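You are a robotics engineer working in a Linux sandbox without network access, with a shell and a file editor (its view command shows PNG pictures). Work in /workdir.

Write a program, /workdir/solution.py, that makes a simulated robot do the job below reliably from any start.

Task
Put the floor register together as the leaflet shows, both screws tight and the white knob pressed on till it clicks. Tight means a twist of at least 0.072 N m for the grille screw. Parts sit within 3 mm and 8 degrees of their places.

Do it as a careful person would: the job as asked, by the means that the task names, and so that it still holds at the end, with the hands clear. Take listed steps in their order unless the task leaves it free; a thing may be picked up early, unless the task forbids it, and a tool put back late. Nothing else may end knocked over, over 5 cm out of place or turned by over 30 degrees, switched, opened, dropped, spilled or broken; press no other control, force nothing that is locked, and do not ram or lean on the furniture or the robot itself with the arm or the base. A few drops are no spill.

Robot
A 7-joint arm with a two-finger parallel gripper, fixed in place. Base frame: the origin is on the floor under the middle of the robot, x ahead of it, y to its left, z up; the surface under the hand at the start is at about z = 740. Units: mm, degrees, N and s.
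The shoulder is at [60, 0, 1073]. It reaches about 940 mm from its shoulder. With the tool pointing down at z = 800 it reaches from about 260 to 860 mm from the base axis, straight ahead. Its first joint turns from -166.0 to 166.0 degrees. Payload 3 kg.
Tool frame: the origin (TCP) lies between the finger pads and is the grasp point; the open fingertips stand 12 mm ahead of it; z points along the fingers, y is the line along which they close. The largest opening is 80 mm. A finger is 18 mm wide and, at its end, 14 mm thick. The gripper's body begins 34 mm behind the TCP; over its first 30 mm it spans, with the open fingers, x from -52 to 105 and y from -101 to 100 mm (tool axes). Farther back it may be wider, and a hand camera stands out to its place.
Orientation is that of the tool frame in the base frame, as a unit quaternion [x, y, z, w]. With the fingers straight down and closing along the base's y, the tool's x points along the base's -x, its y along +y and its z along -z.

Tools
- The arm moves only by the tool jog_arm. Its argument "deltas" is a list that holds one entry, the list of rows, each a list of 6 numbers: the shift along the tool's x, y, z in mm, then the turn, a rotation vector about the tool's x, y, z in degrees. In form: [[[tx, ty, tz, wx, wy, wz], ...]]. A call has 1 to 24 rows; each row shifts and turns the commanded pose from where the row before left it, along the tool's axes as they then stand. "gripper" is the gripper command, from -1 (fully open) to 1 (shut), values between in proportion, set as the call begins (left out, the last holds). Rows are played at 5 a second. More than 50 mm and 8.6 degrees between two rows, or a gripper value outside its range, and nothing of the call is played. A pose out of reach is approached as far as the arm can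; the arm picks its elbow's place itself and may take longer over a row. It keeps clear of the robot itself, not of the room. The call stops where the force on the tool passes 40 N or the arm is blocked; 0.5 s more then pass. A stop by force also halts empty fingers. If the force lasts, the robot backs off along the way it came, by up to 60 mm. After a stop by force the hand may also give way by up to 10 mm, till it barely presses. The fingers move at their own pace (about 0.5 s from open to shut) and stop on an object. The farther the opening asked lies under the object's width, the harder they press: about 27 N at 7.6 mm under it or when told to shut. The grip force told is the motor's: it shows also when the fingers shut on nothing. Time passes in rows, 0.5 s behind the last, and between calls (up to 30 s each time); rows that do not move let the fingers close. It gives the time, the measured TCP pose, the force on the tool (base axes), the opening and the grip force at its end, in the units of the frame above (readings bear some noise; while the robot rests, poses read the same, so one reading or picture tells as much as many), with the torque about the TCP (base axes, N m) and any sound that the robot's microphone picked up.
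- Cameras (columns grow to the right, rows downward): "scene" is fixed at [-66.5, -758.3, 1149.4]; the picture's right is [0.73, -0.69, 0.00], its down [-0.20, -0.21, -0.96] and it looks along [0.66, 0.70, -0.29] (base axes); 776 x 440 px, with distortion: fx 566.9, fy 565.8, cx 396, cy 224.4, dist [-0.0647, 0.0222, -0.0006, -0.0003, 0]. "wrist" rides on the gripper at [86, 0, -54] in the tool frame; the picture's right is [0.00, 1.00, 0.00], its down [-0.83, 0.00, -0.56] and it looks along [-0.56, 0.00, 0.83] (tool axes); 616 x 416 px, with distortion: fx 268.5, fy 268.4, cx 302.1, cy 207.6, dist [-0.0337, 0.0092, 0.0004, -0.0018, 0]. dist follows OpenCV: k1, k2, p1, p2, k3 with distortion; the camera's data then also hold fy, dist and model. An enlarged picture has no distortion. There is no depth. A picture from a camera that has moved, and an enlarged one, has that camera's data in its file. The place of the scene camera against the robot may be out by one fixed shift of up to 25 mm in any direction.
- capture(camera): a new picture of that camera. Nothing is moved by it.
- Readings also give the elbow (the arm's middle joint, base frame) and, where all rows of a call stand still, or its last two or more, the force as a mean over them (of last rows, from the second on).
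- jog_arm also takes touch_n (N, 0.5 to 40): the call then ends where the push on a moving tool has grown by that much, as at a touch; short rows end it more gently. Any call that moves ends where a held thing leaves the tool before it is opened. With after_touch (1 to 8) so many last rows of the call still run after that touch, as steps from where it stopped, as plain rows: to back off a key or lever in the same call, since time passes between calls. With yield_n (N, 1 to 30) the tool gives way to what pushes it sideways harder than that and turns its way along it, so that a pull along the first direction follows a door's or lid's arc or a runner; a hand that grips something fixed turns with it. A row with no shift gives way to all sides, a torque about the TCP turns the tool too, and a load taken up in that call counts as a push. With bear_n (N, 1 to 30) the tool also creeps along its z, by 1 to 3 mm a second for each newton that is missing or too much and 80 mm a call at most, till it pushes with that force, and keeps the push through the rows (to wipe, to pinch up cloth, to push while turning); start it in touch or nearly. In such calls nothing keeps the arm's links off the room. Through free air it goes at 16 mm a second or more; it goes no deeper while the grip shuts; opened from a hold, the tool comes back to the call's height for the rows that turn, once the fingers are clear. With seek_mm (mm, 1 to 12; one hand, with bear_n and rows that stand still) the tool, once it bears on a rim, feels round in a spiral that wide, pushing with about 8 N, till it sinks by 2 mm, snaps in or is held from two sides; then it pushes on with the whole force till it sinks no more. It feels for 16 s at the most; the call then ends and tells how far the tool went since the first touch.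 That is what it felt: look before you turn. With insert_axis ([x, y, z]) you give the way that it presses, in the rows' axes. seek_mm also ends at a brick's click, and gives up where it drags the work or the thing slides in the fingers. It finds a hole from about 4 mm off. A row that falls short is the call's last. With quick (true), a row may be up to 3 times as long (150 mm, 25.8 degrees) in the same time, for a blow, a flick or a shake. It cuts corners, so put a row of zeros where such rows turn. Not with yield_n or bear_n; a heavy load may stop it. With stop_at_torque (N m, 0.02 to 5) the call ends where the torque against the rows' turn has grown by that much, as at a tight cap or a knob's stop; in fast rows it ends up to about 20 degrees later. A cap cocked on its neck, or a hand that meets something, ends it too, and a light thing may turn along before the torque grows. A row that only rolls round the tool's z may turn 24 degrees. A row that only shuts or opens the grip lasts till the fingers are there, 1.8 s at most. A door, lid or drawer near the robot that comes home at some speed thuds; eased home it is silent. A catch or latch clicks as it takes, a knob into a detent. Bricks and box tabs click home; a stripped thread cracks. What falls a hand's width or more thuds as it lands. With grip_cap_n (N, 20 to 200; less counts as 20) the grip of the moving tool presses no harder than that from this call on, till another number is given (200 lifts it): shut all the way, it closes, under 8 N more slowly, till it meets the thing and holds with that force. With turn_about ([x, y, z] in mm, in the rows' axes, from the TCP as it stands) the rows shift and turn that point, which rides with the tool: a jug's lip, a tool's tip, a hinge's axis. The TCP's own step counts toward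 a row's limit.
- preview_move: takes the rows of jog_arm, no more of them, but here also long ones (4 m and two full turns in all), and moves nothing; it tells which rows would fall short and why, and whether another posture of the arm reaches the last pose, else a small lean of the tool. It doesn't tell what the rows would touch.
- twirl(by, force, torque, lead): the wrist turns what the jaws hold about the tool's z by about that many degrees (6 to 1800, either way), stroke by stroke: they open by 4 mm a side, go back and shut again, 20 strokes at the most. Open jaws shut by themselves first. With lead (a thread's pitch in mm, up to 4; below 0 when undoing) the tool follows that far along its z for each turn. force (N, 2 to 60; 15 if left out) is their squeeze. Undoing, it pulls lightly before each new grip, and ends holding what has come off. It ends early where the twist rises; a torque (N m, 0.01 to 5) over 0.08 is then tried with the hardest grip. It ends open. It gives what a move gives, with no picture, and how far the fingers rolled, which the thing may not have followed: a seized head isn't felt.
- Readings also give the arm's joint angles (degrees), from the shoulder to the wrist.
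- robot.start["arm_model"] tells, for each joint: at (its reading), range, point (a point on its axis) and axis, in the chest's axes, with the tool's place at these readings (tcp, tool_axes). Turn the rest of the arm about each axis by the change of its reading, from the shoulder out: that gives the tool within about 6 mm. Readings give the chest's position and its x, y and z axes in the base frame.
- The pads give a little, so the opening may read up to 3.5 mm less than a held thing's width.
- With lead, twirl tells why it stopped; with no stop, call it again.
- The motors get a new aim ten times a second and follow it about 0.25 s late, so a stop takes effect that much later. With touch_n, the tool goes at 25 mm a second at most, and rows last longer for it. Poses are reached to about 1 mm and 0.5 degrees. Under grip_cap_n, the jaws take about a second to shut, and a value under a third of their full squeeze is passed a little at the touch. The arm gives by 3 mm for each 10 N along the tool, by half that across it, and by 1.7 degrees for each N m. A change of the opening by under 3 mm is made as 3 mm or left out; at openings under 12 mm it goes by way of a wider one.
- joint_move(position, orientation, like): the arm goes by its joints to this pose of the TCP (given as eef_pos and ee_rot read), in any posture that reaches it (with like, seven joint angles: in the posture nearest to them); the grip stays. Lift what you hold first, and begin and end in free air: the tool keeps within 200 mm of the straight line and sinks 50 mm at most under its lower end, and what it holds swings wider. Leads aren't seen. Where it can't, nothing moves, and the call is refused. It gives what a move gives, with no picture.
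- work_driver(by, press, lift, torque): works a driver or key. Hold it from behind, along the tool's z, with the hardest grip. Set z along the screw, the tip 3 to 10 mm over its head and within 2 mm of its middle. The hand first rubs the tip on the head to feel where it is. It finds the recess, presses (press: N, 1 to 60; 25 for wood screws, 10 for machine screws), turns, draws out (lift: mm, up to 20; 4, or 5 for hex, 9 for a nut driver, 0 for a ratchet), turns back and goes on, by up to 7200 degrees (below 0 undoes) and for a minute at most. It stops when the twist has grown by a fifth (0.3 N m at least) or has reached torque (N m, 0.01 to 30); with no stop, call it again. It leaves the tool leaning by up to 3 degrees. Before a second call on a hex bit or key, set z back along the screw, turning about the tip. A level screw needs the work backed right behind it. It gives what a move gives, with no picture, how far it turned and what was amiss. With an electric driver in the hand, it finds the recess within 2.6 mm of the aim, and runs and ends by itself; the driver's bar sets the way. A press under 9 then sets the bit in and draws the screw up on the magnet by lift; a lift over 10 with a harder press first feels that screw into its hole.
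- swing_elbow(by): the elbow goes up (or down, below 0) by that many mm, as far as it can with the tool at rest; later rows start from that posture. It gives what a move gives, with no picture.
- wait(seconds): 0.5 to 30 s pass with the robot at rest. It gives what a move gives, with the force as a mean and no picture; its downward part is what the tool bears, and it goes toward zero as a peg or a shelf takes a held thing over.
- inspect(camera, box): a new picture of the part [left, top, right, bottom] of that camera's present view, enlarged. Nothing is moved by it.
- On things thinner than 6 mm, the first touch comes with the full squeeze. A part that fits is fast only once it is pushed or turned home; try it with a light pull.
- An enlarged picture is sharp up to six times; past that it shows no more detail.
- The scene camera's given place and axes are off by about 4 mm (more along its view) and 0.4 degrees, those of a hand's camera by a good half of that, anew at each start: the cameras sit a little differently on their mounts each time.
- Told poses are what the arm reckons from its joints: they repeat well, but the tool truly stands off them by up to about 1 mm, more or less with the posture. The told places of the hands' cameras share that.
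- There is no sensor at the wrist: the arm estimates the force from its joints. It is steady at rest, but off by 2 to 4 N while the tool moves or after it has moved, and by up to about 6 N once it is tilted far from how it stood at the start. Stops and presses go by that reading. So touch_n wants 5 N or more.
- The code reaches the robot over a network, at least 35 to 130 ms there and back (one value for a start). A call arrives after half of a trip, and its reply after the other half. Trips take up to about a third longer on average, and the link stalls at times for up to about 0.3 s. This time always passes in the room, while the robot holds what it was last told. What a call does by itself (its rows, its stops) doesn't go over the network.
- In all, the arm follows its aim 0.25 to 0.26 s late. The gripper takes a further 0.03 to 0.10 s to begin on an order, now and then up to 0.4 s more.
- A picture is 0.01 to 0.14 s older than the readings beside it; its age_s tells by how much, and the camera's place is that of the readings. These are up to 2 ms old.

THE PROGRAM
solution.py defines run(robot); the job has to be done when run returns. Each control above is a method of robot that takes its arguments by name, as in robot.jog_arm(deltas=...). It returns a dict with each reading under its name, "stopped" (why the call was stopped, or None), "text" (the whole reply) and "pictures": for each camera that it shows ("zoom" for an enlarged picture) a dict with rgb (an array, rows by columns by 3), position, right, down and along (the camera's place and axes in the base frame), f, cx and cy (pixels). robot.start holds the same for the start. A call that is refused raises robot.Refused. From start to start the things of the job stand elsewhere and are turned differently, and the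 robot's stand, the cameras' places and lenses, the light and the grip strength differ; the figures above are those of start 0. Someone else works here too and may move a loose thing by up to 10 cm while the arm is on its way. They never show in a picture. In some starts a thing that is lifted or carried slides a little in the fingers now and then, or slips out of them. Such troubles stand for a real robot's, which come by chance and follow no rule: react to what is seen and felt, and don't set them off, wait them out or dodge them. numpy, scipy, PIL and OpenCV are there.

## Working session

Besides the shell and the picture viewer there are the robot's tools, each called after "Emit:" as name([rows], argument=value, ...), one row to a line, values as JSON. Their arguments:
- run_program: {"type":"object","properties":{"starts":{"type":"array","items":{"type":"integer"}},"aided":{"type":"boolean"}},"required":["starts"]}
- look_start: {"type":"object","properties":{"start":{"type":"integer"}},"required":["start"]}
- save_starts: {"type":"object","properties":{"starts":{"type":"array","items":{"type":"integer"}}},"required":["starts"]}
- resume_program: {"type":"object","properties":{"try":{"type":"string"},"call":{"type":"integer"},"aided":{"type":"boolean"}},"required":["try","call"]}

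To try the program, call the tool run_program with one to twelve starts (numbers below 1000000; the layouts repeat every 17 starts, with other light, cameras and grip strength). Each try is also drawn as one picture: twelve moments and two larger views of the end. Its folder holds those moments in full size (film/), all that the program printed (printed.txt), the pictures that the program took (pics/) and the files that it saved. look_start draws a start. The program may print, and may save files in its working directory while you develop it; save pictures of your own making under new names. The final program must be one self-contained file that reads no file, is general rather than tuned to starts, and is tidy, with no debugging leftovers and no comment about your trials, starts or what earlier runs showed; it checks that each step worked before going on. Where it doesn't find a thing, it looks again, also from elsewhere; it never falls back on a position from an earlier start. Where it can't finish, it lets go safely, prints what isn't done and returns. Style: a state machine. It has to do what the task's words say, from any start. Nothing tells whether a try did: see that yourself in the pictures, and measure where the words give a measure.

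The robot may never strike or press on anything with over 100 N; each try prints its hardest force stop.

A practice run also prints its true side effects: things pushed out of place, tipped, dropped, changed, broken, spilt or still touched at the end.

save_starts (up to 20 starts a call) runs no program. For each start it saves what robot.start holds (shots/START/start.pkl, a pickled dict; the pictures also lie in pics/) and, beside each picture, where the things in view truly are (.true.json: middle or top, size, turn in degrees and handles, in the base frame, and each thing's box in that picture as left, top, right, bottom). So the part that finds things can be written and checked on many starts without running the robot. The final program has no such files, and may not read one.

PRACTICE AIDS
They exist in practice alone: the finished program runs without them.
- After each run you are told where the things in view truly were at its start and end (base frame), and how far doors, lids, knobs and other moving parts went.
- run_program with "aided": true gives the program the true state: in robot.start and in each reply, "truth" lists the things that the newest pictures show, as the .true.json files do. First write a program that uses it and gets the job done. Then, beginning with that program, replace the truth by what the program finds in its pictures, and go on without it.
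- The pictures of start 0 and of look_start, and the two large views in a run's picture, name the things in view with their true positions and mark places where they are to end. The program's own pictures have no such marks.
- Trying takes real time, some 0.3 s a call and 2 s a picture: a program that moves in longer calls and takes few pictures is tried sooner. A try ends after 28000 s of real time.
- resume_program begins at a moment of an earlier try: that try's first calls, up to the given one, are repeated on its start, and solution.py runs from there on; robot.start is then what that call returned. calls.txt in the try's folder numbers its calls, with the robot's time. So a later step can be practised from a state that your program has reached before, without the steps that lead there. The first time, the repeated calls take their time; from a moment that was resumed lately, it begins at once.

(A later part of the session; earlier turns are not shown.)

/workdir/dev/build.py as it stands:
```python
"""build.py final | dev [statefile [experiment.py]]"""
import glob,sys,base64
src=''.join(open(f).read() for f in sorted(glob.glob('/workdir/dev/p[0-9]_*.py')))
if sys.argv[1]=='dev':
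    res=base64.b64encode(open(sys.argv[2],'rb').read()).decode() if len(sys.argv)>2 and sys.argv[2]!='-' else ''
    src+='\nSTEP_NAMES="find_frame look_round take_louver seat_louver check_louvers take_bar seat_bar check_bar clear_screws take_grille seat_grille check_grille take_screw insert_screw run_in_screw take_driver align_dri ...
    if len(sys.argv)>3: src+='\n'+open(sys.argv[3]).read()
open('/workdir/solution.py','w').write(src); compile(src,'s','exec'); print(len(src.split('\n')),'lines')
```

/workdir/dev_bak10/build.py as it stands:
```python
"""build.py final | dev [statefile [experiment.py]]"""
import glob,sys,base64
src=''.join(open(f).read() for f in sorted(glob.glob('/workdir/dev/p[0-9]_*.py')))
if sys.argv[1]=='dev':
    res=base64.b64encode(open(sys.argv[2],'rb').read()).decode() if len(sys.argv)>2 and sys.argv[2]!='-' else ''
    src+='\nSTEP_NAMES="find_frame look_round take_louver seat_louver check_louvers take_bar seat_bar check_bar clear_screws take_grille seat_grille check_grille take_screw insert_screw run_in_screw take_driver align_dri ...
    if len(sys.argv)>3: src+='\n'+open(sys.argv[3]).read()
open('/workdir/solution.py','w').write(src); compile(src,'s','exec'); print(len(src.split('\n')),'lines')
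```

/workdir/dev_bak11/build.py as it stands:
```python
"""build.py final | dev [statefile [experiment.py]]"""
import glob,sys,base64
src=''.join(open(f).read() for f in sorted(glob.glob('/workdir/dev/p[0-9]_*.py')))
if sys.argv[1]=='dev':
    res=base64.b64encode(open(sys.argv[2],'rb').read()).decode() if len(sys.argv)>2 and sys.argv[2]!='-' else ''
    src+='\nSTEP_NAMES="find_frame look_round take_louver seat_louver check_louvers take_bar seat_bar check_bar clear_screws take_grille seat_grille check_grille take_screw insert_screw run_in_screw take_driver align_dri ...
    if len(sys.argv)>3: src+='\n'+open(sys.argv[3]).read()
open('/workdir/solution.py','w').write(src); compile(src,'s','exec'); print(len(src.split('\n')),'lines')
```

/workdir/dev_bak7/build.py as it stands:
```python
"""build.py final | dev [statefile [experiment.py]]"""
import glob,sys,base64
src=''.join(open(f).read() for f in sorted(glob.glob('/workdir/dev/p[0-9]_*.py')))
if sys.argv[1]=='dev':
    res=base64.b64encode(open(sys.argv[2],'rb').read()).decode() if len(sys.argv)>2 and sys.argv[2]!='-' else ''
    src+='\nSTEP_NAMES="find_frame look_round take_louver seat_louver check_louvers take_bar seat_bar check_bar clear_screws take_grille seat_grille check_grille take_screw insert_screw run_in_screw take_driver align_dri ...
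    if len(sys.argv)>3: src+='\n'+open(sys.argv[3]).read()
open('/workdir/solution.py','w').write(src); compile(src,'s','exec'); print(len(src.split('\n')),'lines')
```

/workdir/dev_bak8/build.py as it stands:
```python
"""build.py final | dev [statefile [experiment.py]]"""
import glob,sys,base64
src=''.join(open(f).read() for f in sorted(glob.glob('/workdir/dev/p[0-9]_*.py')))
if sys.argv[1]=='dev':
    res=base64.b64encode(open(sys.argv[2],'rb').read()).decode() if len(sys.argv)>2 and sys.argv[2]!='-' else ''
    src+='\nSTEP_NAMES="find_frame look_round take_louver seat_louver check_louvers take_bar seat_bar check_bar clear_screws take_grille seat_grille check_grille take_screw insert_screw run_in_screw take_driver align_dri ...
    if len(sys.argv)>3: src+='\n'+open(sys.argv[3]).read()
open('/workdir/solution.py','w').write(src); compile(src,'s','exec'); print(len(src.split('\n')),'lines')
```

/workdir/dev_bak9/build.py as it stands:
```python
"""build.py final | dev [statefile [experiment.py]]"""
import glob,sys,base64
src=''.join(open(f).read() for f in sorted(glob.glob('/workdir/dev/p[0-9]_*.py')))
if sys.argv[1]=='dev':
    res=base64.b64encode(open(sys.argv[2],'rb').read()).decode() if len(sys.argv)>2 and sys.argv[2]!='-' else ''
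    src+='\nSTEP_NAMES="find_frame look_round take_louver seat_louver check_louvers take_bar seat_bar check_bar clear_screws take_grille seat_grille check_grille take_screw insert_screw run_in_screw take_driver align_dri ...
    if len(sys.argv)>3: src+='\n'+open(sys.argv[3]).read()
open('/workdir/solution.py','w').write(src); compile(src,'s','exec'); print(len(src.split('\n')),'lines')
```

Emit:
run_program(starts=[233,234,235,236,237,238,239,240,241,242,243,244])

```text
start 233: the program ran to its end; ended at 1223 s after 581 calls; force stops 1, the hardest at 40 N; side effects: none; picture: runs/068_start233/film.png
truly, at the start (base frame, mm): louver middle [487.0, 535.0, 750.0], turned 157.0 degrees; louver middle [353.0, 334.0, 750.0], turned -15.0 degrees; louver middle [671.0, 276.0, 750.0], turned -7.0 degrees; louver middle [374.0, 496.0, 750.0], turned -18.0 degrees; louver middle [497.0, 276.0, 750.0], turned -103.0 degrees; louver middle [524.0, 352.0, 750.0], turned -91.0 degrees; louver middle [620.0, 476.0, 750.0], turned -53.0 degrees; tie bar middle [575.0, -278.0, 772.0], turned -92.0 degrees; floor grille middle [393.0, 31.0, 745.0], turned -93.0 degrees; grille screw middle [668.0, -34.0, 743.0], turned -123.0 degrees; grille screw middle [463.0, -326.0, 743.0], turned 93.0 degrees; slide knob middle [636.0, -106.0, 749.0], turned -104.0 degrees
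truly, at the end (base frame, mm): louver middle [545.0, 8.0, 762.0], turned -90.0 degrees; louver middle [545.0, 50.0, 762.0], turned -90.0 degrees; louver middle [545.0, -76.0, 762.0], turned -90.0 degrees; louver middle [545.0, 92.0, 762.0], turned -90.0 degrees; louver middle [545.0, -34.0, 762.0], turned -90.0 degrees; louver middle [544.0, 176.0, 762.0], turned -90.0 degrees; louver middle [544.0, 134.0, 762.0], turned -90.0 degrees; tie bar middle [545.0, 51.0, 786.0], turned -90.0 degrees; floor grille middle [545.0, 49.0, 795.0], turned -90.0 degrees; grille screw middle [545.0, 213.0, 795.0], turned -52.0 degrees; grille screw middle [544.0, -113.0, 795.0], turned 94.0 degrees; slide knob middle [545.0, 51.0, 812.0], turned 88.0 degrees; register frame middle [545.0, 50.0, 768.0], turned -90.0 degrees; leaflet middle [819.0, 74.0, 873.0], turned -92.0 degrees; screw block middle [490.0, -240.0, 749.0], turned -90.0 degrees; slotted block middle [575.0, -278.0, 749.0], turned -92.0 degrees
take_knob: the knob does not stand handy

start 234: the program ran to its end; ended at 2400 s after 1092 calls; force stops 0; side effects: none; picture: runs/068_start234/film.png
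truly, at the start (base frame, mm): louver middle [384.0, 322.0, 750.0], turned 109.0 degrees; louver middle [498.0, 448.0, 750.0], turned -92.0 degrees; louver middle [345.0, 485.0, 750.0], turned -110.0 degrees; louver middle [500.0, 587.0, 750.0], turned -136.0 degrees; louver middle [496.0, 344.0, 750.0], turned 154.0 degrees; louver middle [660.0, 358.0, 750.0], turned 2.0 degrees; louver middle [590.0, 356.0, 750.0], turned -12.0 degrees; tie bar middle [601.0, -258.0, 772.0], turned -85.0 degrees; floor grille middle [380.0, 61.0, 745.0], turned -97.0 degrees; grille screw middle [390.0, -329.0, 743.0], turned -106.0 degrees; grille screw middle [631.0, 2.0, 743.0], turned 21.0 degrees; slide knob middle [774.0, -211.0, 749.0], turned -164.0 degrees; screw block middle [490.0, -190.0, 749.0], turned -90.0 degrees; cross screwdriver middle [341.0, -252.0, 755.0], turned -91.0 degrees; slotted block middle [601.0, -258.0, 749.0], turned -85.0 degrees; register frame middle [545.0, 100.0, 768.0], turned -90.0 degrees
truly, at the end (base frame, mm): louver middle [545.0, -26.0, 762.0], turned -90.0 degrees; louver middle [545.0, 226.0, 762.0], turned -90.0 degrees; louver middle [545.0, 142.0, 762.0], turned -90.0 degrees; louver middle [545.0, 184.0, 762.0], turned -90.0 degrees; louver middle [545.0, 100.0, 762.0], turned -90.0 degrees; louver middle [545.0, 16.0, 762.0], turned -90.0 degrees; louver middle [545.0, 58.0, 762.0], turned -90.0 degrees; tie bar middle [545.0, 100.0, 786.0], turned 90.0 degrees; floor grille middle [546.0, 99.0, 795.0], turned -90.0 degrees; grille screw middle [546.0, 263.0, 795.0], turned -53.0 degrees; grille screw middle [544.0, -63.0, 795.0], turned -163.0 degrees; slide knob middle [774.0, -211.0, 749.0], turned -164.0 degrees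; screw block middle [490.0, -190.0, 749.0], turned -90.0 degrees; cross screwdriver middle [343.0, -258.0, 755.0], turned -92.0 degrees; slotted block middle [600.0, -258.0, 749.0], turned -85.0 degrees; register frame middle [545.0, 100.0, 768.0], turned -90.0 degrees
clear_screws: something is in the way of the screw
clear_screws: something is in the way of the screw
clear_screws: something is in the way of the screw
push_stray: the screw lies where the fingers cannot reach it
push_stray: the screw lies where the fingers cannot reach it
push_stray: the screw lies where the fingers cannot reach it
push_stray: the screw lies where the fingers cannot reach it
push_stray: the screw lies where the fingers cannot reach it
Not done: the knob, 1 screws to tighten, the driver to find or put in its place

start 235: the program ran to its end; ended at 1553 s after 737 calls; force stops 0; side effects: none; picture: runs/068_start235/film.png
truly, at the start (base frame, mm): louver middle [460.0, 284.0, 750.0], turned -84.0 degrees; louver middle [476.0, 359.0, 750.0], turned -86.0 degrees; louver middle [360.0, 320.0, 750.0], turned -11.0 degrees; louver middle [462.0, 481.0, 750.0], turned 64.0 degrees; louver middle [573.0, 526.0, 750.0], turned -16.0 degrees; louver middle [611.0, 398.0, 750.0], turned -89.0 degrees; louver middle [773.0, 327.0, 750.0], turned 99.0 degrees; tie bar middle [707.0, -301.0, 772.0], turned -93.0 degrees; floor grille middle [443.0, 55.0, 745.0], turned -87.0 degrees; grille screw middle [383.0, -89.0, 753.0], turned -144.0 degrees; grille screw middle [648.0, -215.0, 743.0], turned -95.0 degrees; slide knob middle [474.0, -172.0, 749.0], turned 37.0 degrees
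truly, at the end (base frame, mm): louver middle [595.0, 91.0, 762.0], turned -90.0 degrees; louver middle [595.0, 49.0, 762.0], turned -90.0 degrees; louver middle [594.0, 175.0, 762.0], turned -90.0 degrees; louver middle [595.0, -77.0, 762.0], turned -90.0 degrees; louver middle [595.0, 133.0, 762.0], turned -90.0 degrees; louver middle [595.0, 7.0, 762.0], turned -90.0 degrees; louver middle [595.0, -35.0, 762.0], turned -90.0 degrees; tie bar middle [594.0, 49.0, 786.0], turned -90.0 degrees; floor grille middle [594.0, 49.0, 795.0], turned -90.0 degrees; grille screw middle [595.0, -114.0, 795.0], turned 122.0 degrees; grille screw middle [595.0, 212.0, 795.0], turned -89.0 degrees; slide knob middle [594.0, 49.0, 812.0], turned 131.0 degrees; register frame middle [595.0, 49.0, 768.0], turned -90.0 degrees; leaflet middle [850.0, 43.0, 873.0], turned -89.0 degrees; screw block middle [540.0, -240.0, 749.0], turned -90.0 degrees
take_louver: the fingers missed the louver
seat_louver: the arm stopped: stopped in row 4: the held thing left the tool; the commanded pose is now the measured one

start 236: the program ran to its end; ended at 1500 s after 936 calls; force stops 0; side effects: none; picture: runs/068_start236/film.png
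truly, at the start (base frame, mm): louver middle [343.0, 277.0, 750.0], turned -112.0 degrees; louver middle [397.0, 375.0, 750.0], turned -73.0 degrees; louver middle [421.0, 493.0, 750.0], turned -73.0 degrees; louver middle [360.0, 566.0, 750.0], turned -87.0 degrees; louver middle [654.0, 243.0, 750.0], turned -19.0 degrees; louver middle [495.0, 291.0, 750.0], turned -92.0 degrees; louver middle [594.0, 405.0, 750.0], turned -17.0 degrees; tie bar middle [582.0, -346.0, 772.0], turned -90.0 degrees; floor grille middle [369.0, 45.0, 745.0], turned -87.0 degrees; grille screw middle [485.0, -373.0, 743.0], turned -105.0 degrees; grille screw middle [645.0, -88.0, 743.0], turned 174.0 degrees; slide knob middle [749.0, -312.0, 749.0], turned -167.0 degrees; screw block middle [490.0, -240.0, 749.0], turned -90.0 degrees; register frame middle [545.0, 50.0, 768.0], turned -90.0 degrees; cross screwdriver middle [337.0, -284.0, 755.0], turned -74.0 degrees; slotted block middle [582.0, -346.0, 749.0], turned -90.0 degrees
truly, at the end (base frame, mm): louver middle [343.0, 277.0, 750.0], turned -112.0 degrees; louver middle [546.0, 92.0, 762.0], turned -90.0 degrees; louver middle [546.0, 134.0, 762.0], turned -90.0 degrees; louver middle [358.0, 564.0, 750.0], turned -87.0 degrees; louver middle [546.0, -76.0, 762.0], turned -90.0 degrees; louver middle [495.0, 291.0, 750.0], turned -92.0 degrees; louver middle [546.0, 176.0, 762.0], turned -90.0 degrees; tie bar middle [582.0, -346.0, 772.0], turned -90.0 degrees; floor grille middle [369.0, 45.0, 745.0], turned -87.0 degrees; grille screw middle [485.0, -373.0, 743.0], turned -105.0 degrees; grille screw middle [645.0, -88.0, 743.0], turned 174.0 degrees; slide knob middle [749.0, -312.0, 749.0], turned -167.0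 degrees; register frame middle [546.0, 50.0, 768.0], turned -90.0 degrees; screw block middle [490.0, -240.0, 749.0], turned -90.0 degrees; cross screwdriver middle [337.0, -284.0, 755.0], turned -74.0 degrees; leaflet middle [809.0, 9.0, 873.0], turned -90.0 degrees
seat_louver: the louver does not go down into its notches
seat_louver: the louver does not go down into its notches
push_stray: the louver lies where the fingers cannot reach it
take_stray: the fingers missed the louver
take_stray: the fingers missed the louver
take_stray: the fingers missed the louver
take_stray: the fingers missed the louver
take_stray: the fingers missed the louver
take_stray: the fingers missed the louver
take_stray: the fingers missed the louver
take_stray: the fingers missed the louver
take_stray: the fingers missed the louver
take_stray: the fingers missed the louver
take_stray: the fingers missed the louver
take_stray: the fingers missed the louver
Not done: 3 louvers, the tie bar, the grille, the knob, 2 screws to put in, the louver to find or put in its place

start 237: the program ran to its end; ended at 1368 s after 639 calls; force stops 0; side effects: none; picture: runs/068_start237/film.png
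truly, at the start (base frame, mm): louver middle [353.0, 407.0, 750.0], turned -84.0 degrees; louver middle [342.0, 487.0, 750.0], turned -87.0 degrees; louver middle [330.0, 578.0, 750.0], turned 87.0 degrees; louver middle [385.0, 648.0, 750.0], turned -93.0 degrees; louver middle [556.0, 460.0, 750.0], turned -93.0 degrees; louver middle [613.0, 636.0, 750.0], turned 173.0 degrees; louver middle [459.0, 716.0, 750.0], turned -94.0 degrees; tie bar middle [584.0, -152.0, 772.0], turned -91.0 degrees; floor grille middle [363.0, 188.0, 745.0], turned -91.0 degrees; grille screw middle [436.0, 19.0, 743.0], turned -15.0 degrees; grille screw middle [343.0, 127.0, 754.0], turned 96.0 degrees; slide knob middle [438.0, -196.0, 749.0], turned -5.0 degrees; register frame middle [545.0, 200.0, 768.0], turned -90.0 degrees; leaflet middle [781.0, 102.0, 873.0], turned -89.0 degrees; screw block middle [490.0, -90.0, 749.0], turned -90.0 degrees
truly, at the end (base frame, mm): louver middle [545.0, 241.0, 762.0], turned -90.0 degrees; louver middle [545.0, 284.0, 762.0], turned -90.0 degrees; louver middle [545.0, 74.0, 762.0], turned -90.0 degrees; louver middle [546.0, 325.0, 762.0], turned -90.0 degrees; louver middle [545.0, 200.0, 762.0], turned -90.0 degrees; louver middle [545.0, 115.0, 762.0], turned -90.0 degrees; louver middle [545.0, 157.0, 762.0], turned -90.0 degrees; tie bar middle [546.0, 200.0, 786.0], turned -90.0 degrees; floor grille middle [545.0, 201.0, 795.0], turned -90.0 degrees; grille screw middle [544.0, 37.0, 795.0], turned -149.0 degrees; grille screw middle [545.0, 363.0, 795.0], turned -60.0 degrees; slide knob middle [546.0, 200.0, 812.0], turned 94.0 degrees; register frame middle [545.0, 200.0, 768.0], turned -90.0 degrees; leaflet middle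 [781.0, 102.0, 873.0], turned -89.0 degrees; screw block middle [490.0, -90.0, 749.0], turned -90.0 degrees; slotted block middle [582.0, -152.0, 749.0], turned -91.0 degrees
take_louver: no louver lies handy

start 238: the program ran to its end; ended at 1315 s after 640 calls; force stops 0; side effects: none; picture: runs/068_start238/film.png
truly, at the start (base frame, mm): louver middle [441.0, 243.0, 750.0], turned -100.0 degrees; louver middle [470.0, 351.0, 750.0], turned -12.0 degrees; louver middle [382.0, 431.0, 750.0], turned 5.0 degrees; louver middle [496.0, 495.0, 750.0], turned -97.0 degrees; louver middle [653.0, 516.0, 750.0], turned -4.0 degrees; louver middle [687.0, 314.0, 750.0], turned 178.0 degrees; louver middle [593.0, 370.0, 750.0], turned 55.0 degrees; tie bar middle [724.0, -331.0, 772.0], turned -78.0 degrees; floor grille middle [430.0, 13.0, 745.0], turned -82.0 degrees; grille screw middle [697.0, -75.0, 744.0], turned -172.0 degrees; grille screw middle [484.0, -121.0, 754.0], turned 120.0 degrees; slide knob middle [587.0, -339.0, 749.0], turned 116.0 degrees; register frame middle [595.0, 50.0, 768.0], turned -90.0 degrees
truly, at the end (base frame, mm): louver middle [594.0, -34.0, 762.0], turned -90.0 degrees; louver middle [595.0, 134.0, 762.0], turned -90.0 degrees; louver middle [595.0, 50.0, 762.0], turned -90.0 degrees; louver middle [595.0, 92.0, 762.0], turned -90.0 degrees; louver middle [595.0, 8.0, 762.0], turned -90.0 degrees; louver middle [595.0, 176.0, 762.0], turned -90.0 degrees; louver middle [595.0, -76.0, 762.0], turned -90.0 degrees; tie bar middle [595.0, 51.0, 786.0], turned 90.0 degrees; floor grille middle [595.0, 50.0, 795.0], turned -90.0 degrees; grille screw middle [595.0, 213.0, 795.0], turned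 -57.0 degrees; grille screw middle [595.0, -113.0, 795.0], turned 118.0 degrees; slide knob middle [595.0, 51.0, 812.0], turned -140.0 degrees; register frame middle [595.0, 50.0, 768.0], turned -90.0 degrees; leaflet middle [867.0, 33.0, 873.0], turned -89.0 degrees; screw block middle [540.0, -240.0, 749.0], turned -90.0 degrees; cross screwdriver middle [404.0, -294.0, 755.0], turned -84.0 degrees
take_screw: something is in the way of the screw
take_screw: something is in the way of the screw

start 239: the program ran to its end; ended at 1203 s after 566 calls; force stops 0; side effects: none; picture: runs/068_start239/film.png
truly, at the start (base frame, mm): louver middle [400.0, 294.0, 750.0], turned -92.0 degrees; louver middle [406.0, 361.0, 750.0], turned -91.0 degrees; louver middle [402.0, 431.0, 750.0], turned -89.0 degrees; louver middle [390.0, 535.0, 750.0], turned -15.0 degrees; louver middle [563.0, 535.0, 750.0], turned -54.0 degrees; louver middle [639.0, 315.0, 750.0], turned -173.0 degrees; louver middle [524.0, 323.0, 750.0], turned 179.0 degrees; tie bar middle [565.0, -329.0, 772.0], turned -91.0 degrees; floor grille middle [354.0, 72.0, 745.0], turned -88.0 degrees; grille screw middle [464.0, -22.0, 743.0], turned -169.0 degrees; slide knob middle [724.0, -288.0, 749.0], turned 21.0 degrees; register frame middle [545.0, 50.0, 768.0], turned -90.0 degrees; leaflet middle [795.0, 43.0, 873.0], turned -91.0 degrees
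truly, at the end (base frame, mm): louver middle [545.0, 134.0, 762.0], turned -90.0 degrees; louver middle [545.0, 92.0, 762.0], turned -90.0 degrees; louver middle [544.0, -34.0, 762.0], turned -90.0 degrees; louver middle [545.0, 51.0, 762.0], turned -90.0 degrees; louver middle [544.0, 8.0, 762.0], turned -90.0 degrees; louver middle [545.0, 176.0, 762.0], turned -90.0 degrees; louver middle [544.0, -76.0, 762.0], turned -90.0 degrees; tie bar middle [545.0, 51.0, 786.0], turned -90.0 degrees; floor grille middle [545.0, 50.0, 795.0], turned 90.0 degrees; grille screw middle [545.0, -113.0, 795.0], turned 59.0 degrees; grille screw middle [545.0, 213.0, 795.0], turned -52.0 degrees; slide knob middle [545.0, 51.0, 812.0], turned 118.0 degrees; register frame middle [545.0, 50.0, 768.0], turned -90.0 degrees; leaflet middle [795.0, 43.0, 873.0], turned -91.0 degrees; screw block middle [490.0, -240.0, 749.0], turned -90.0 degrees; cross screwdriver middle [332.0, -294.0, 755.0], turned -85.0 degrees
take_louver: the fingers missed the louver

start 240: the program ran to its end; ended at 1235 s after 562 calls; force stops 0; side effects: none; picture: runs/068_start240/film.png
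truly, at the start (base frame, mm): louver middle [400.0, 372.0, 750.0], turned -86.0 degrees; louver middle [385.0, 452.0, 750.0], turned 114.0 degrees; louver middle [459.0, 553.0, 750.0], turned -114.0 degrees; louver middle [331.0, 647.0, 750.0], turned 40.0 degrees; louver middle [656.0, 413.0, 750.0], turned 1.0 degrees; louver middle [559.0, 447.0, 750.0], turned -11.0 degrees; louver middle [682.0, 534.0, 750.0], turned 97.0 degrees; tie bar middle [571.0, -212.0, 772.0], turned -94.0 degrees; floor grille middle [372.0, 134.0, 745.0], turned -85.0 degrees; grille screw middle [682.0, -287.0, 743.0], turned -21.0 degrees; grille screw middle [647.0, -189.0, 743.0], turned 84.0 degrees; slide knob middle [419.0, -240.0, 749.0], turned -44.0 degrees; screw block middle [490.0, -140.0, 749.0], turned -90.0 degrees; cross screwdriver middle [356.0, -222.0, 755.0], turned -83.0 degrees; register frame middle [545.0, 150.0, 768.0], turned -90.0 degrees; slotted block middle [571.0, -212.0, 749.0], turned -94.0 degrees
truly, at the end (base frame, mm): louver middle [545.0, 192.0, 762.0], turned -90.0 degrees; louver middle [544.0, 24.0, 762.0], turned -90.0 degrees; louver middle [545.0, 234.0, 762.0], turned -90.0 degrees; louver middle [545.0, 108.0, 762.0], turned -90.0 degrees; louver middle [545.0, 150.0, 762.0], turned -90.0 degrees; louver middle [545.0, 276.0, 762.0], turned -90.0 degrees; louver middle [545.0, 66.0, 762.0], turned -90.0 degrees; tie bar middle [545.0, 150.0, 786.0], turned -90.0 degrees; floor grille middle [545.0, 149.0, 795.0], turned -90.0 degrees; grille screw middle [544.0, 312.0, 795.0], turned -48.0 degrees; grille screw middle [545.0, -14.0, 795.0], turned 83.0 degrees; slide knob middle [545.0, 150.0, 812.0], turned 61.0 degrees;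 register frame middle [545.0, 149.0, 768.0], turned -90.0 degrees; leaflet middle [762.0, 49.0, 873.0], turned -87.0 degrees; screw block middle [490.0, -140.0, 749.0], turned -90.0 degrees

start 241: the program ran to its end; ended at 1392 s after 664 calls; force stops 1, the hardest at 40 N; side effects: none; picture: runs/068_start241/film.png
truly, at the start (base frame, mm): louver middle [501.0, -57.0, 750.0], turned -151.0 degrees; louver middle [605.0, -7.0, 750.0], turned -23.0 degrees; louver middle [736.0, 44.0, 750.0], turned 94.0 degrees; louver middle [575.0, 136.0, 750.0], turned 147.0 degrees; louver middle [601.0, -160.0, 750.0], turned 20.0 degrees; louver middle [712.0, -230.0, 750.0], turned -43.0 degrees; louver middle [678.0, -93.0, 750.0], turned 66.0 degrees; tie bar middle [286.0, -717.0, 772.0], turned -126.0 degrees; floor grille middle [271.0, -256.0, 745.0], turned -128.0 degrees; grille screw middle [272.0, -188.0, 750.0], turned 33.0 degrees; grille screw middle [398.0, -536.0, 743.0], turned 24.0 degrees; slide knob middle [247.0, -470.0, 749.0], turned -142.0 degrees; register frame middle [421.0, -350.0, 768.0], turned -135.0 degrees; screw block middle [177.0, -516.0, 749.0], turned -135.0 degrees; leaflet middle [621.0, -537.0, 873.0], turned -135.0 degrees
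truly, at the end (base frame, mm): louver middle [450.0, -321.0, 762.0], turned -135.0 degrees; louver middle [509.0, -261.0, 762.0], turned -135.0 degrees; louver middle [331.0, -440.0, 762.0], turned -135.0 degrees; louver middle [420.0, -350.0, 762.0], turned -135.0 degrees; louver middle [390.0, -380.0, 762.0], turned -135.0 degrees; louver middle [479.0, -291.0, 762.0], turned -135.0 degrees; louver middle [361.0, -410.0, 762.0], turned -135.0 degrees; tie bar middle [420.0, -351.0, 786.0], turned 45.0 degrees; floor grille middle [421.0, -350.0, 795.0], turned 45.0 degrees; grille screw middle [536.0, -235.0, 795.0], turned 102.0 degrees; grille screw middle [305.0, -465.0, 795.0], turned 42.0 degrees; slide knob middle [420.0, -351.0, 812.0], turned 169.0 degrees; register frame middle [420.0, -350.0, 768.0], turned -135.0 degrees; leaflet middle [621.0, -537.0, 873.0], turned -135.0 degrees; screw block middle [177.0, -516.0, 749.0], turned -135.0 degrees
seat_louver: the arm stopped: stopped in row 4: the held thing left the tool; the commanded pose is now the measured one
take_knob: the knob does not stand handy

start 242: the program ran to its end; ended at 1255 s after 814 calls; force stops 0; side effects: none; picture: runs/068_start242/film.png
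truly, at the start (base frame, mm): louver middle [452.0, 281.0, 750.0], turned -73.0 degrees; louver middle [815.0, 320.0, 750.0], turned -112.0 degrees; louver middle [704.0, 212.0, 750.0], turned 8.0 degrees; louver middle [588.0, 479.0, 750.0], turned 61.0 degrees; louver middle [390.0, 404.0, 750.0], turned -105.0 degrees; louver middle [600.0, 319.0, 750.0], turned -34.0 degrees; louver middle [387.0, 514.0, 750.0], turned -180.0 degrees; tie bar middle [669.0, -301.0, 772.0], turned -96.0 degrees; floor grille middle [416.0, 12.0, 745.0], turned -96.0 degrees; grille screw middle [582.0, -161.0, 743.0], turned 92.0 degrees; slide knob middle [598.0, -258.0, 749.0], turned 163.0 degrees
truly, at the end (base frame, mm): louver middle [452.0, 281.0, 750.0], turned -73.0 degrees; louver middle [815.0, 320.0, 750.0], turned -112.0 degrees; louver middle [704.0, 212.0, 750.0], turned 8.0 degrees; louver middle [590.0, 479.0, 750.0], turned 61.0 degrees; louver middle [390.0, 404.0, 750.0], turned -105.0 degrees; louver middle [600.0, 319.0, 750.0], turned -34.0 degrees; louver middle [387.0, 514.0, 750.0], turned -180.0 degrees; tie bar middle [669.0, -301.0, 772.0], turned -96.0 degrees; floor grille middle [416.0, 12.0, 745.0], turned -96.0 degrees; grille screw middle [582.0, -161.0, 743.0], turned 92.0 degrees; slide knob middle [598.0, -258.0, 749.0], turned 163.0 degrees; register frame middle [595.0, 49.0, 768.0], turned -90.0 degrees; screw block middle [540.0, -240.0, 749.0], turned -90.0 degrees; cross screwdriver middle [380.0, -301.0, 755.0], turned -96.0 degrees; leaflet middle [849.0, -17.0, 873.0], turned -90.0 degrees; slotted block middle [669.0, -301.0, 749.0], turned -96.0 degrees
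seat_louver: the louver does not go down into its notches
seat_louver: the louver does not go down into its notches
take_stray: the fingers missed the louver
take_stray: the fingers missed the louver
push_stray: the louver lies where the fingers cannot reach it
take_stray: the fingers missed the louver
take_stray: something is in the way of the louver
push_stray: the louver lies where the fingers cannot reach it
take_stray: the fingers missed the louver
take_stray: the fingers missed the louver
take_stray: the fingers missed the louver
take_stray: the fingers missed the louver
take_stray: the fingers missed the louver
take_stray: the fingers missed the louver
take_stray: something is in the way of the louver
Not done: 7 louvers, the tie bar, the grille, the knob, 2 screws to put in, the louver to find or put in its place

start 243: the program ran to its end; ended at 1514 s after 705 calls; force stops 0; side effects: none; picture: runs/068_start243/film.png
truly, at the start (base frame, mm): louver middle [454.0, 423.0, 750.0], turned 151.0 degrees; louver middle [585.0, 427.0, 750.0], turned -74.0 degrees; louver middle [432.0, 528.0, 750.0], turned -81.0 degrees; louver middle [453.0, 648.0, 750.0], turned -165.0 degrees; louver middle [792.0, 437.0, 750.0], turned 50.0 degrees; louver middle [566.0, 612.0, 750.0], turned -70.0 degrees; louver middle [613.0, 510.0, 750.0], turned -90.0 degrees; tie bar middle [681.0, -187.0, 772.0], turned -93.0 degrees; floor grille middle [456.0, 146.0, 745.0], turned -90.0 degrees; grille screw middle [614.0, -219.0, 743.0], turned -80.0 degrees; grille screw middle [501.0, 75.0, 755.0], turned 3.0 degrees; slide knob middle [624.0, -327.0, 749.0], turned -42.0 degrees; register frame middle [645.0, 150.0, 768.0], turned -90.0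 degrees
truly, at the end (base frame, mm): louver middle [646.0, 233.0, 762.0], turned -90.0 degrees; louver middle [645.0, 107.0, 762.0], turned -90.0 degrees; louver middle [646.0, 275.0, 762.0], turned -90.0 degrees; louver middle [645.0, 149.0, 762.0], turned -90.0 degrees; louver middle [645.0, 23.0, 762.0], turned -90.0 degrees; louver middle [645.0, 65.0, 762.0], turned -90.0 degrees; louver middle [646.0, 191.0, 762.0], turned -90.0 degrees; tie bar middle [645.0, 150.0, 786.0], turned -90.0 degrees; floor grille middle [645.0, 148.0, 795.0], turned -90.0 degrees; grille screw middle [646.0, 312.0, 795.0], turned -58.0 degrees; grille screw middle [645.0, -14.0, 795.0], turned 60.0 degrees; slide knob middle [645.0, 150.0, 812.0], turned 60.0 degrees; register frame middle [645.0, 149.0, 768.0], turned -90.0 degrees; leaflet middle [881.0, 106.0, 873.0], turned -85.0 degrees; screw block middle [590.0, -140.0, 749.0], turned -90.0 degrees; slotted block middle [681.0, -187.0, 749.0], turned -93.0 degrees
take_louver: no louver lies handy
seat_grille: the grille does not sit in the fingers as it should
seat_grille: the grille does not sit in the fingers as it should

start 244: the program ran to its end; ended at 1218 s after 573 calls; force stops 0; side effects: none; picture: runs/068_start244/film.png
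truly, at the start (base frame, mm): louver middle [449.0, 350.0, 750.0], turned -100.0 degrees; louver middle [357.0, 564.0, 750.0], turned -111.0 degrees; louver middle [330.0, 402.0, 750.0], turned -40.0 degrees; louver middle [487.0, 564.0, 750.0], turned -134.0 degrees; louver middle [573.0, 296.0, 750.0], turned 36.0 degrees; louver middle [695.0, 281.0, 750.0], turned 7.0 degrees; louver middle [689.0, 482.0, 750.0], turned 70.0 degrees; tie bar middle [571.0, -301.0, 772.0], turned -92.0 degrees; floor grille middle [379.0, 60.0, 745.0], turned -84.0 degrees; grille screw middle [412.0, -202.0, 743.0], turned -157.0 degrees; grille screw middle [691.0, -310.0, 743.0], turned -70.0 degrees; slide knob middle [631.0, -438.0, 749.0], turned 149.0 degrees
truly, at the end (base frame, mm): louver middle [546.0, 176.0, 762.0], turned -90.0 degrees; louver middle [545.0, 92.0, 762.0], turned -90.0 degrees; louver middle [546.0, 134.0, 762.0], turned -90.0 degrees; louver middle [545.0, 50.0, 762.0], turned -90.0 degrees; louver middle [544.0, -76.0, 762.0], turned -90.0 degrees; louver middle [545.0, 8.0, 762.0], turned -90.0 degrees; louver middle [545.0, -34.0, 762.0], turned -90.0 degrees; tie bar middle [545.0, 50.0, 786.0], turned -91.0 degrees; floor grille middle [545.0, 49.0, 795.0], turned 90.0 degrees; grille screw middle [546.0, 213.0, 795.0], turned -60.0 degrees; grille screw middle [544.0, -113.0, 795.0], turned 82.0 degrees; slide knob middle [545.0, 50.0, 812.0], turned -101.0 degrees; register frame middle [545.0, 50.0, 768.0], turned -90.0 degrees; leaflet middle [813.0, -23.0, 873.0], turned -90.0 degrees; screw block middle [493.0, -241.0, 749.0], turned -89.0 degrees; slotted block middle [571.0, -301.0, 749.0], turned -92.0 degrees
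```

```bash
cd /workdir && ls runs/068_start242 runs/068_start242/pics | head -50; cut -c1-230 runs/068_start242/calls.txt | sed -n 1,110p
```

```text
runs/068_start242:
calls.txt
film
film.png
pics
printed.txt
solution.py

runs/068_start242/pics:
000_scene.json
000_scene.png
000_wrist.json
000_wrist.png
005_wrist.json
005_wrist.png
008_zoom.json
008_zoom.png
012_zoom.json
012_zoom.png
016_wrist.json
016_wrist.png
021_wrist.json
021_wrist.png
026_wrist.json
026_wrist.png
032_zoom.json
032_zoom.png
049_zoom.json
049_zoom.png
059_zoom.json
059_zoom.png
066_zoom.json
066_zoom.png
075_zoom.json
075_zoom.png
083_zoom.json
083_zoom.png
092_zoom.json
092_zoom.png
103_zoom.json
103_zoom.png
108_zoom.json
108_zoom.png
119_zoom.json
119_zoom.png
127_zoom.json
127_zoom.png
134_zoom.json
134_zoom.png
142_zoom.json
1 1.6 s jog_arm
2 5.0 s jog_arm
3 6.0 s wait
4 6.1 s capture
5 8.9 s jog_arm
6 10.0 s wait
7 10.0 s inspect
8 11.7 s jog_arm
9 12.8 s wait
10 12.8 s inspect
11 13.0 s preview_move
12 15.0 s jog_arm
13 16.1 s wait
14 16.1 s capture
15 16.2 s preview_move
16 19.6 s jog_arm
17 20.7 s wait
18 20.8 s capture
19 20.9 s preview_move
20 26.3 s jog_arm
21 27.4 s wait
22 27.4 s capture
23 39.5 s preview_move
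24 44.5 s jog_arm
25 45.5 s wait
26 45.6 s inspect
27 46.8 s jog_arm
28 50.0 s jog_arm
29 51.2 s jog_arm
30 52.4 s jog_arm
31 53.5 s jog_arm
32 54.9 s jog_arm
33 56.5 s jog_arm
34 56.8 s preview_move
35 62.2 s jog_arm
36 65.2 s jog_arm
37 66.6 s jog_arm
38 67.7 s wait
39 67.7 s inspect
40 69.0 s jog_arm
41 70.2 s jog_arm
42 71.4 s jog_arm
43 72.6 s jog_arm
44 73.8 s jog_arm
45 75.2 s jog_arm
46 76.4 s jog_arm
47 77.4 s wait
48 77.5 s inspect
49 78.8 s jog_arm
50 80.0 s jog_arm
51 81.3 s jog_arm
52 82.5 s jog_arm
53 83.6 s wait
54 83.7 s inspect
55 85.0 s jog_arm
56 86.2 s jog_arm
57 89.7 s jog_arm
58 91.2 s jog_arm
59 93.2 s jog_arm
60 94.3 s wait
61 94.3 s inspect
62 95.7 s jog_arm
63 96.8 s jog_arm
64 98.0 s jog_arm
65 99.3 s jog_arm
66 100.5 s jog_arm
67 101.5 s wait
68 101.6 s inspect
69 102.9 s jog_arm
70 104.1 s jog_arm
71 107.5 s jog_arm
72 109.1 s jog_arm
73 111.3 s jog_arm
74 112.3 s wait
75 112.4 s inspect
76 113.7 s jog_arm
77 115.1 s jog_arm
78 116.2 s wait
79 118.2 s jog_arm
80 118.2 s preview_move
81 119.8 s jog_arm
82 121.2 s jog_arm
83 122.2 s wait
84 122.3 s inspect
85 123.6 s jog_arm
86 125.0 s jog_arm
87 126.2 s jog_arm
88 127.2 s wait
89 127.3 s inspect
90 128.6 s jog_arm
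91 129.8 s jog_arm
92 131.0 s jog_arm
93 132.2 s jog_arm
94 133.3 s jog_arm
95 134.6 s jog_arm
96 135.9 s jog_arm
97 137.0 s wait
98 137.0 s inspect
99 138.3 s jog_arm
100 139.5 s jog_arm
101 142.9 s jog_arm
102 144.4 s jog_arm
103 146.3 s jog_arm
104 147.4 s wait
105 147.5 s inspect
106 148.8 s jog_arm
107 149.9 s jog_arm
108 151.3 s jog_arm
109 152.5 s jog_arm
110 153.6 s wait
```

```bash
cd /workdir && python3 - <<'E'
import cv2,numpy as np,glob
def m(run,names,out):
    ims=[cv2.resize(cv2.imread(f'runs/{run}/pics/{n}.png')[::-1,::-1],(616,416)) for n in names]
    while len(ims)%3: ims.append(np.zeros_like(ims[0]))
    cv2.imwrite(out,np.vstack([np.hstack(ims[i:i+3]) for i in range(0,len(ims),3)]))
m('068_start242',['008_zoom','012_zoom','032_zoom','049_zoom','059_zoom','066_zoom'],'tmp/a.png')
E
python3 dev/build.py dev
```

```text
2910 lines
```

View /workdir/tmp/a.png

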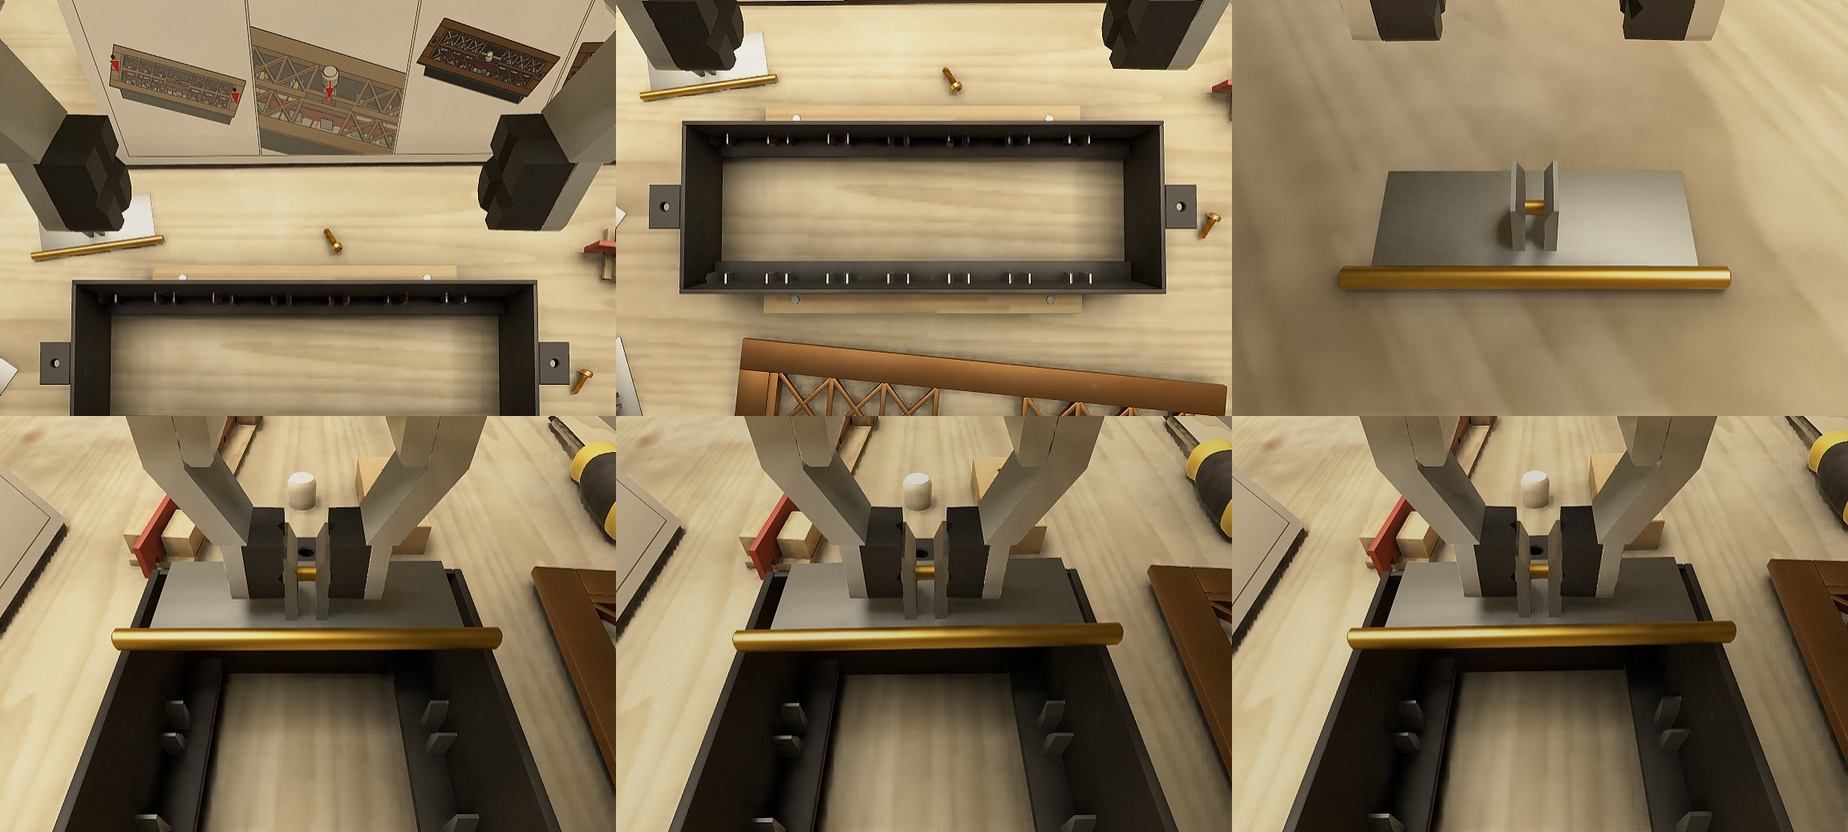

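Emit:
run_program(starts=[234,236,242])

```text
start 234: the program ran to its end; ended at 0 s after 0 calls; force stops 0; side effects: none; picture: runs/069_start234/film.png
truly, at the start (base frame, mm): louver middle [384.0, 322.0, 750.0], turned 109.0 degrees; louver middle [498.0, 448.0, 750.0], turned -92.0 degrees; louver middle [345.0, 485.0, 750.0], turned -110.0 degrees; louver middle [500.0, 587.0, 750.0], turned -136.0 degrees; louver middle [496.0, 344.0, 750.0], turned 154.0 degrees; louver middle [660.0, 358.0, 750.0], turned 2.0 degrees; louver middle [590.0, 356.0, 750.0], turned -12.0 degrees; tie bar middle [601.0, -258.0, 772.0], turned -85.0 degrees; floor grille middle [380.0, 61.0, 745.0], turned -97.0 degrees; grille screw middle [390.0, -329.0, 743.0], turned -106.0 degrees; grille screw middle [631.0, 2.0, 743.0], turned 21.0 degrees; slide knob middle [774.0, -211.0, 749.0], turned -164.0 degrees; screw block middle [490.0, -190.0, 749.0], turned -90.0 degrees; cross screwdriver middle [341.0, -252.0, 755.0], turned -91.0 degrees; slotted block middle [601.0, -258.0, 749.0], turned -85.0 degrees; register frame middle [545.0, 100.0, 768.0], turned -90.0 degrees
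truly, at the end (base frame, mm): louver middle [384.0, 322.0, 750.0], turned 109.0 degrees; louver middle [498.0, 448.0, 750.0], turned -92.0 degrees; louver middle [345.0, 485.0, 750.0], turned -110.0 degrees; louver middle [500.0, 587.0, 750.0], turned -136.0 degrees; louver middle [496.0, 344.0, 750.0], turned 154.0 degrees; louver middle [660.0, 358.0, 750.0], turned 2.0 degrees; louver middle [590.0, 356.0, 750.0], turned -12.0 degrees; tie bar middle [601.0, -258.0, 772.0], turned -85.0 degrees; floor grille middle [380.0, 61.0, 745.0], turned -97.0 degrees; grille screw middle [390.0, -329.0, 743.0], turned -106.0 degrees; grille screw middle [631.0, 2.0, 743.0], turned 21.0 degrees; slide knob middle [774.0, -211.0, 749.0], turned -164.0 degrees; screw block middle [490.0, -190.0, 749.0], turned -90.0 degrees; cross screwdriver middle [341.0, -252.0, 755.0], turned -91.0 degrees; slotted block middle [601.0, -258.0, 749.0], turned -85.0 degrees; register frame middle [545.0, 100.0, 768.0], turned -90.0 degrees
:
  File "solution.py", line 2899, in run
    else: _run(robot)
          ~~~~^^^^^^^
  File "solution.py", line 2751, in run
    job.work(job.find_frame)
    ~~~~~~~~^^^^^^^^^^^^^^^^
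  File "solution.py", line 2735, in work
    step = step() or self.next_task()
           ~~~~^^
  File "solution.py", line 2877, in step
    log('STEP', name); DBG['step'] = name; DBG['job'] = job; snapshot(job, name)
                                                             ~~~~~~~~^^^^^^^^^^^
  File "solution.py", line 2873, in snapshot
    Keep(f).dump(dict(step=name, cam=cam, st=st, bench=bench, aim=job.arm.aim, shoulder=job.arm.shoulder, calls=DBG['calls'], new=1))
    ~~~~~~~~~~~~^^^^^^^^^^^^^^^^^^^^^^^^^^^^^^^^^^^^^^^^^^^^^^^^^^^^^^^^^^^^^^^^^^^^^^^^^^^^^^^^^^^^^^^^^^^^^^^^^^^^^^^^^^^^^^^^^^^^^
_pickle.PicklingError: Can't pickle <class '<run_path>.Trouble'>: import of module '<run_path>' failed

calls 0 pics 0 sim 0s real 0s cpu 0s

start 236: the program ran to its end; ended at 0 s after 0 calls; force stops 0; side effects: none; picture: runs/069_start236/film.png
truly, at the start (base frame, mm): louver middle [343.0, 277.0, 750.0], turned -112.0 degrees; louver middle [397.0, 375.0, 750.0], turned -73.0 degrees; louver middle [421.0, 493.0, 750.0], turned -73.0 degrees; louver middle [360.0, 566.0, 750.0], turned -87.0 degrees; louver middle [654.0, 243.0, 750.0], turned -19.0 degrees; louver middle [495.0, 291.0, 750.0], turned -92.0 degrees; louver middle [594.0, 405.0, 750.0], turned -17.0 degrees; tie bar middle [582.0, -346.0, 772.0], turned -90.0 degrees; floor grille middle [369.0, 45.0, 745.0], turned -87.0 degrees; grille screw middle [485.0, -373.0, 743.0], turned -105.0 degrees; grille screw middle [645.0, -88.0, 743.0], turned 174.0 degrees; slide knob middle [749.0, -312.0, 749.0], turned -167.0 degrees; screw block middle [490.0, -240.0, 749.0], turned -90.0 degrees; register frame middle [545.0, 50.0, 768.0], turned -90.0 degrees; cross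 screwdriver middle [337.0, -284.0, 755.0], turned -74.0 degrees; slotted block middle [582.0, -346.0, 749.0], turned -90.0 degrees
truly, at the end (base frame, mm): louver middle [343.0, 277.0, 750.0], turned -112.0 degrees; louver middle [397.0, 375.0, 750.0], turned -73.0 degrees; louver middle [421.0, 493.0, 750.0], turned -73.0 degrees; louver middle [360.0, 566.0, 750.0], turned -87.0 degrees; louver middle [654.0, 243.0, 750.0], turned -19.0 degrees; louver middle [495.0, 291.0, 750.0], turned -92.0 degrees; louver middle [594.0, 405.0, 750.0], turned -17.0 degrees; tie bar middle [582.0, -346.0, 772.0], turned -90.0 degrees; floor grille middle [369.0, 45.0, 745.0], turned -87.0 degrees; grille screw middle [485.0, -373.0, 743.0], turned -105.0 degrees; grille screw middle [645.0, -88.0, 743.0], turned 174.0 degrees; slide knob middle [749.0, -312.0, 749.0], turned -167.0 degrees; screw block middle [490.0, -240.0, 749.0], turned -90.0 degrees; register frame middle [545.0, 50.0, 768.0], turned -90.0 degrees; cross screwdriver middle [337.0, -284.0, 755.0], turned -74.0 degrees; slotted block middle [582.0, -346.0, 749.0], turned -90.0 degrees
:
  File "solution.py", line 2899, in run
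    else: _run(robot)
          ~~~~^^^^^^^
  File "solution.py", line 2751, in run
    job.work(job.find_frame)
    ~~~~~~~~^^^^^^^^^^^^^^^^
  File "solution.py", line 2735, in work
    step = step() or self.next_task()
           ~~~~^^
  File "solution.py", line 2877, in step
    log('STEP', name); DBG['step'] = name; DBG['job'] = job; snapshot(job, name)
                                                             ~~~~~~~~^^^^^^^^^^^
  File "solution.py", line 2873, in snapshot
    Keep(f).dump(dict(step=name, cam=cam, st=st, bench=bench, aim=job.arm.aim, shoulder=job.arm.shoulder, calls=DBG['calls'], new=1))
    ~~~~~~~~~~~~^^^^^^^^^^^^^^^^^^^^^^^^^^^^^^^^^^^^^^^^^^^^^^^^^^^^^^^^^^^^^^^^^^^^^^^^^^^^^^^^^^^^^^^^^^^^^^^^^^^^^^^^^^^^^^^^^^^^^
_pickle.PicklingError: Can't pickle <class '<run_path>.Trouble'>: import of module '<run_path>' failed

calls 0 pics 0 sim 0s real 0s cpu 0s

start 242: the program ran to its end; ended at 0 s after 0 calls; force stops 0; side effects: none; picture: runs/069_start242/film.png
truly, at the start (base frame, mm): louver middle [452.0, 281.0, 750.0], turned -73.0 degrees; louver middle [815.0, 320.0, 750.0], turned -112.0 degrees; louver middle [704.0, 212.0, 750.0], turned 8.0 degrees; louver middle [588.0, 479.0, 750.0], turned 61.0 degrees; louver middle [390.0, 404.0, 750.0], turned -105.0 degrees; louver middle [600.0, 319.0, 750.0], turned -34.0 degrees; louver middle [387.0, 514.0, 750.0], turned -180.0 degrees; tie bar middle [669.0, -301.0, 772.0], turned -96.0 degrees; floor grille middle [416.0, 12.0, 745.0], turned -96.0 degrees; grille screw middle [582.0, -161.0, 743.0], turned 92.0 degrees; slide knob middle [598.0, -258.0, 749.0], turned 163.0 degrees
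truly, at the end (base frame, mm): louver middle [452.0, 281.0, 750.0], turned -73.0 degrees; louver middle [815.0, 320.0, 750.0], turned -112.0 degrees; louver middle [704.0, 212.0, 750.0], turned 8.0 degrees; louver middle [588.0, 479.0, 750.0], turned 61.0 degrees; louver middle [390.0, 404.0, 750.0], turned -105.0 degrees; louver middle [600.0, 319.0, 750.0], turned -34.0 degrees; louver middle [387.0, 514.0, 750.0], turned -180.0 degrees; tie bar middle [669.0, -301.0, 772.0], turned -96.0 degrees; floor grille middle [416.0, 12.0, 745.0], turned -96.0 degrees; grille screw middle [582.0, -161.0, 743.0], turned 92.0 degrees; slide knob middle [598.0, -258.0, 749.0], turned 163.0 degrees
:
  File "solution.py", line 2899, in run
    else: _run(robot)
          ~~~~^^^^^^^
  File "solution.py", line 2751, in run
    job.work(job.find_frame)
    ~~~~~~~~^^^^^^^^^^^^^^^^
  File "solution.py", line 2735, in work
    step = step() or self.next_task()
           ~~~~^^
  File "solution.py", line 2877, in step
    log('STEP', name); DBG['step'] = name; DBG['job'] = job; snapshot(job, name)
                                                             ~~~~~~~~^^^^^^^^^^^
  File "solution.py", line 2873, in snapshot
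    Keep(f).dump(dict(step=name, cam=cam, st=st, bench=bench, aim=job.arm.aim, shoulder=job.arm.shoulder, calls=DBG['calls'], new=1))
    ~~~~~~~~~~~~^^^^^^^^^^^^^^^^^^^^^^^^^^^^^^^^^^^^^^^^^^^^^^^^^^^^^^^^^^^^^^^^^^^^^^^^^^^^^^^^^^^^^^^^^^^^^^^^^^^^^^^^^^^^^^^^^^^^^
_pickle.PicklingError: Can't pickle <class '<run_path>.Trouble'>: import of module '<run_path>' failed

calls 0 pics 0 sim 0s real 0s cpu 0s
```

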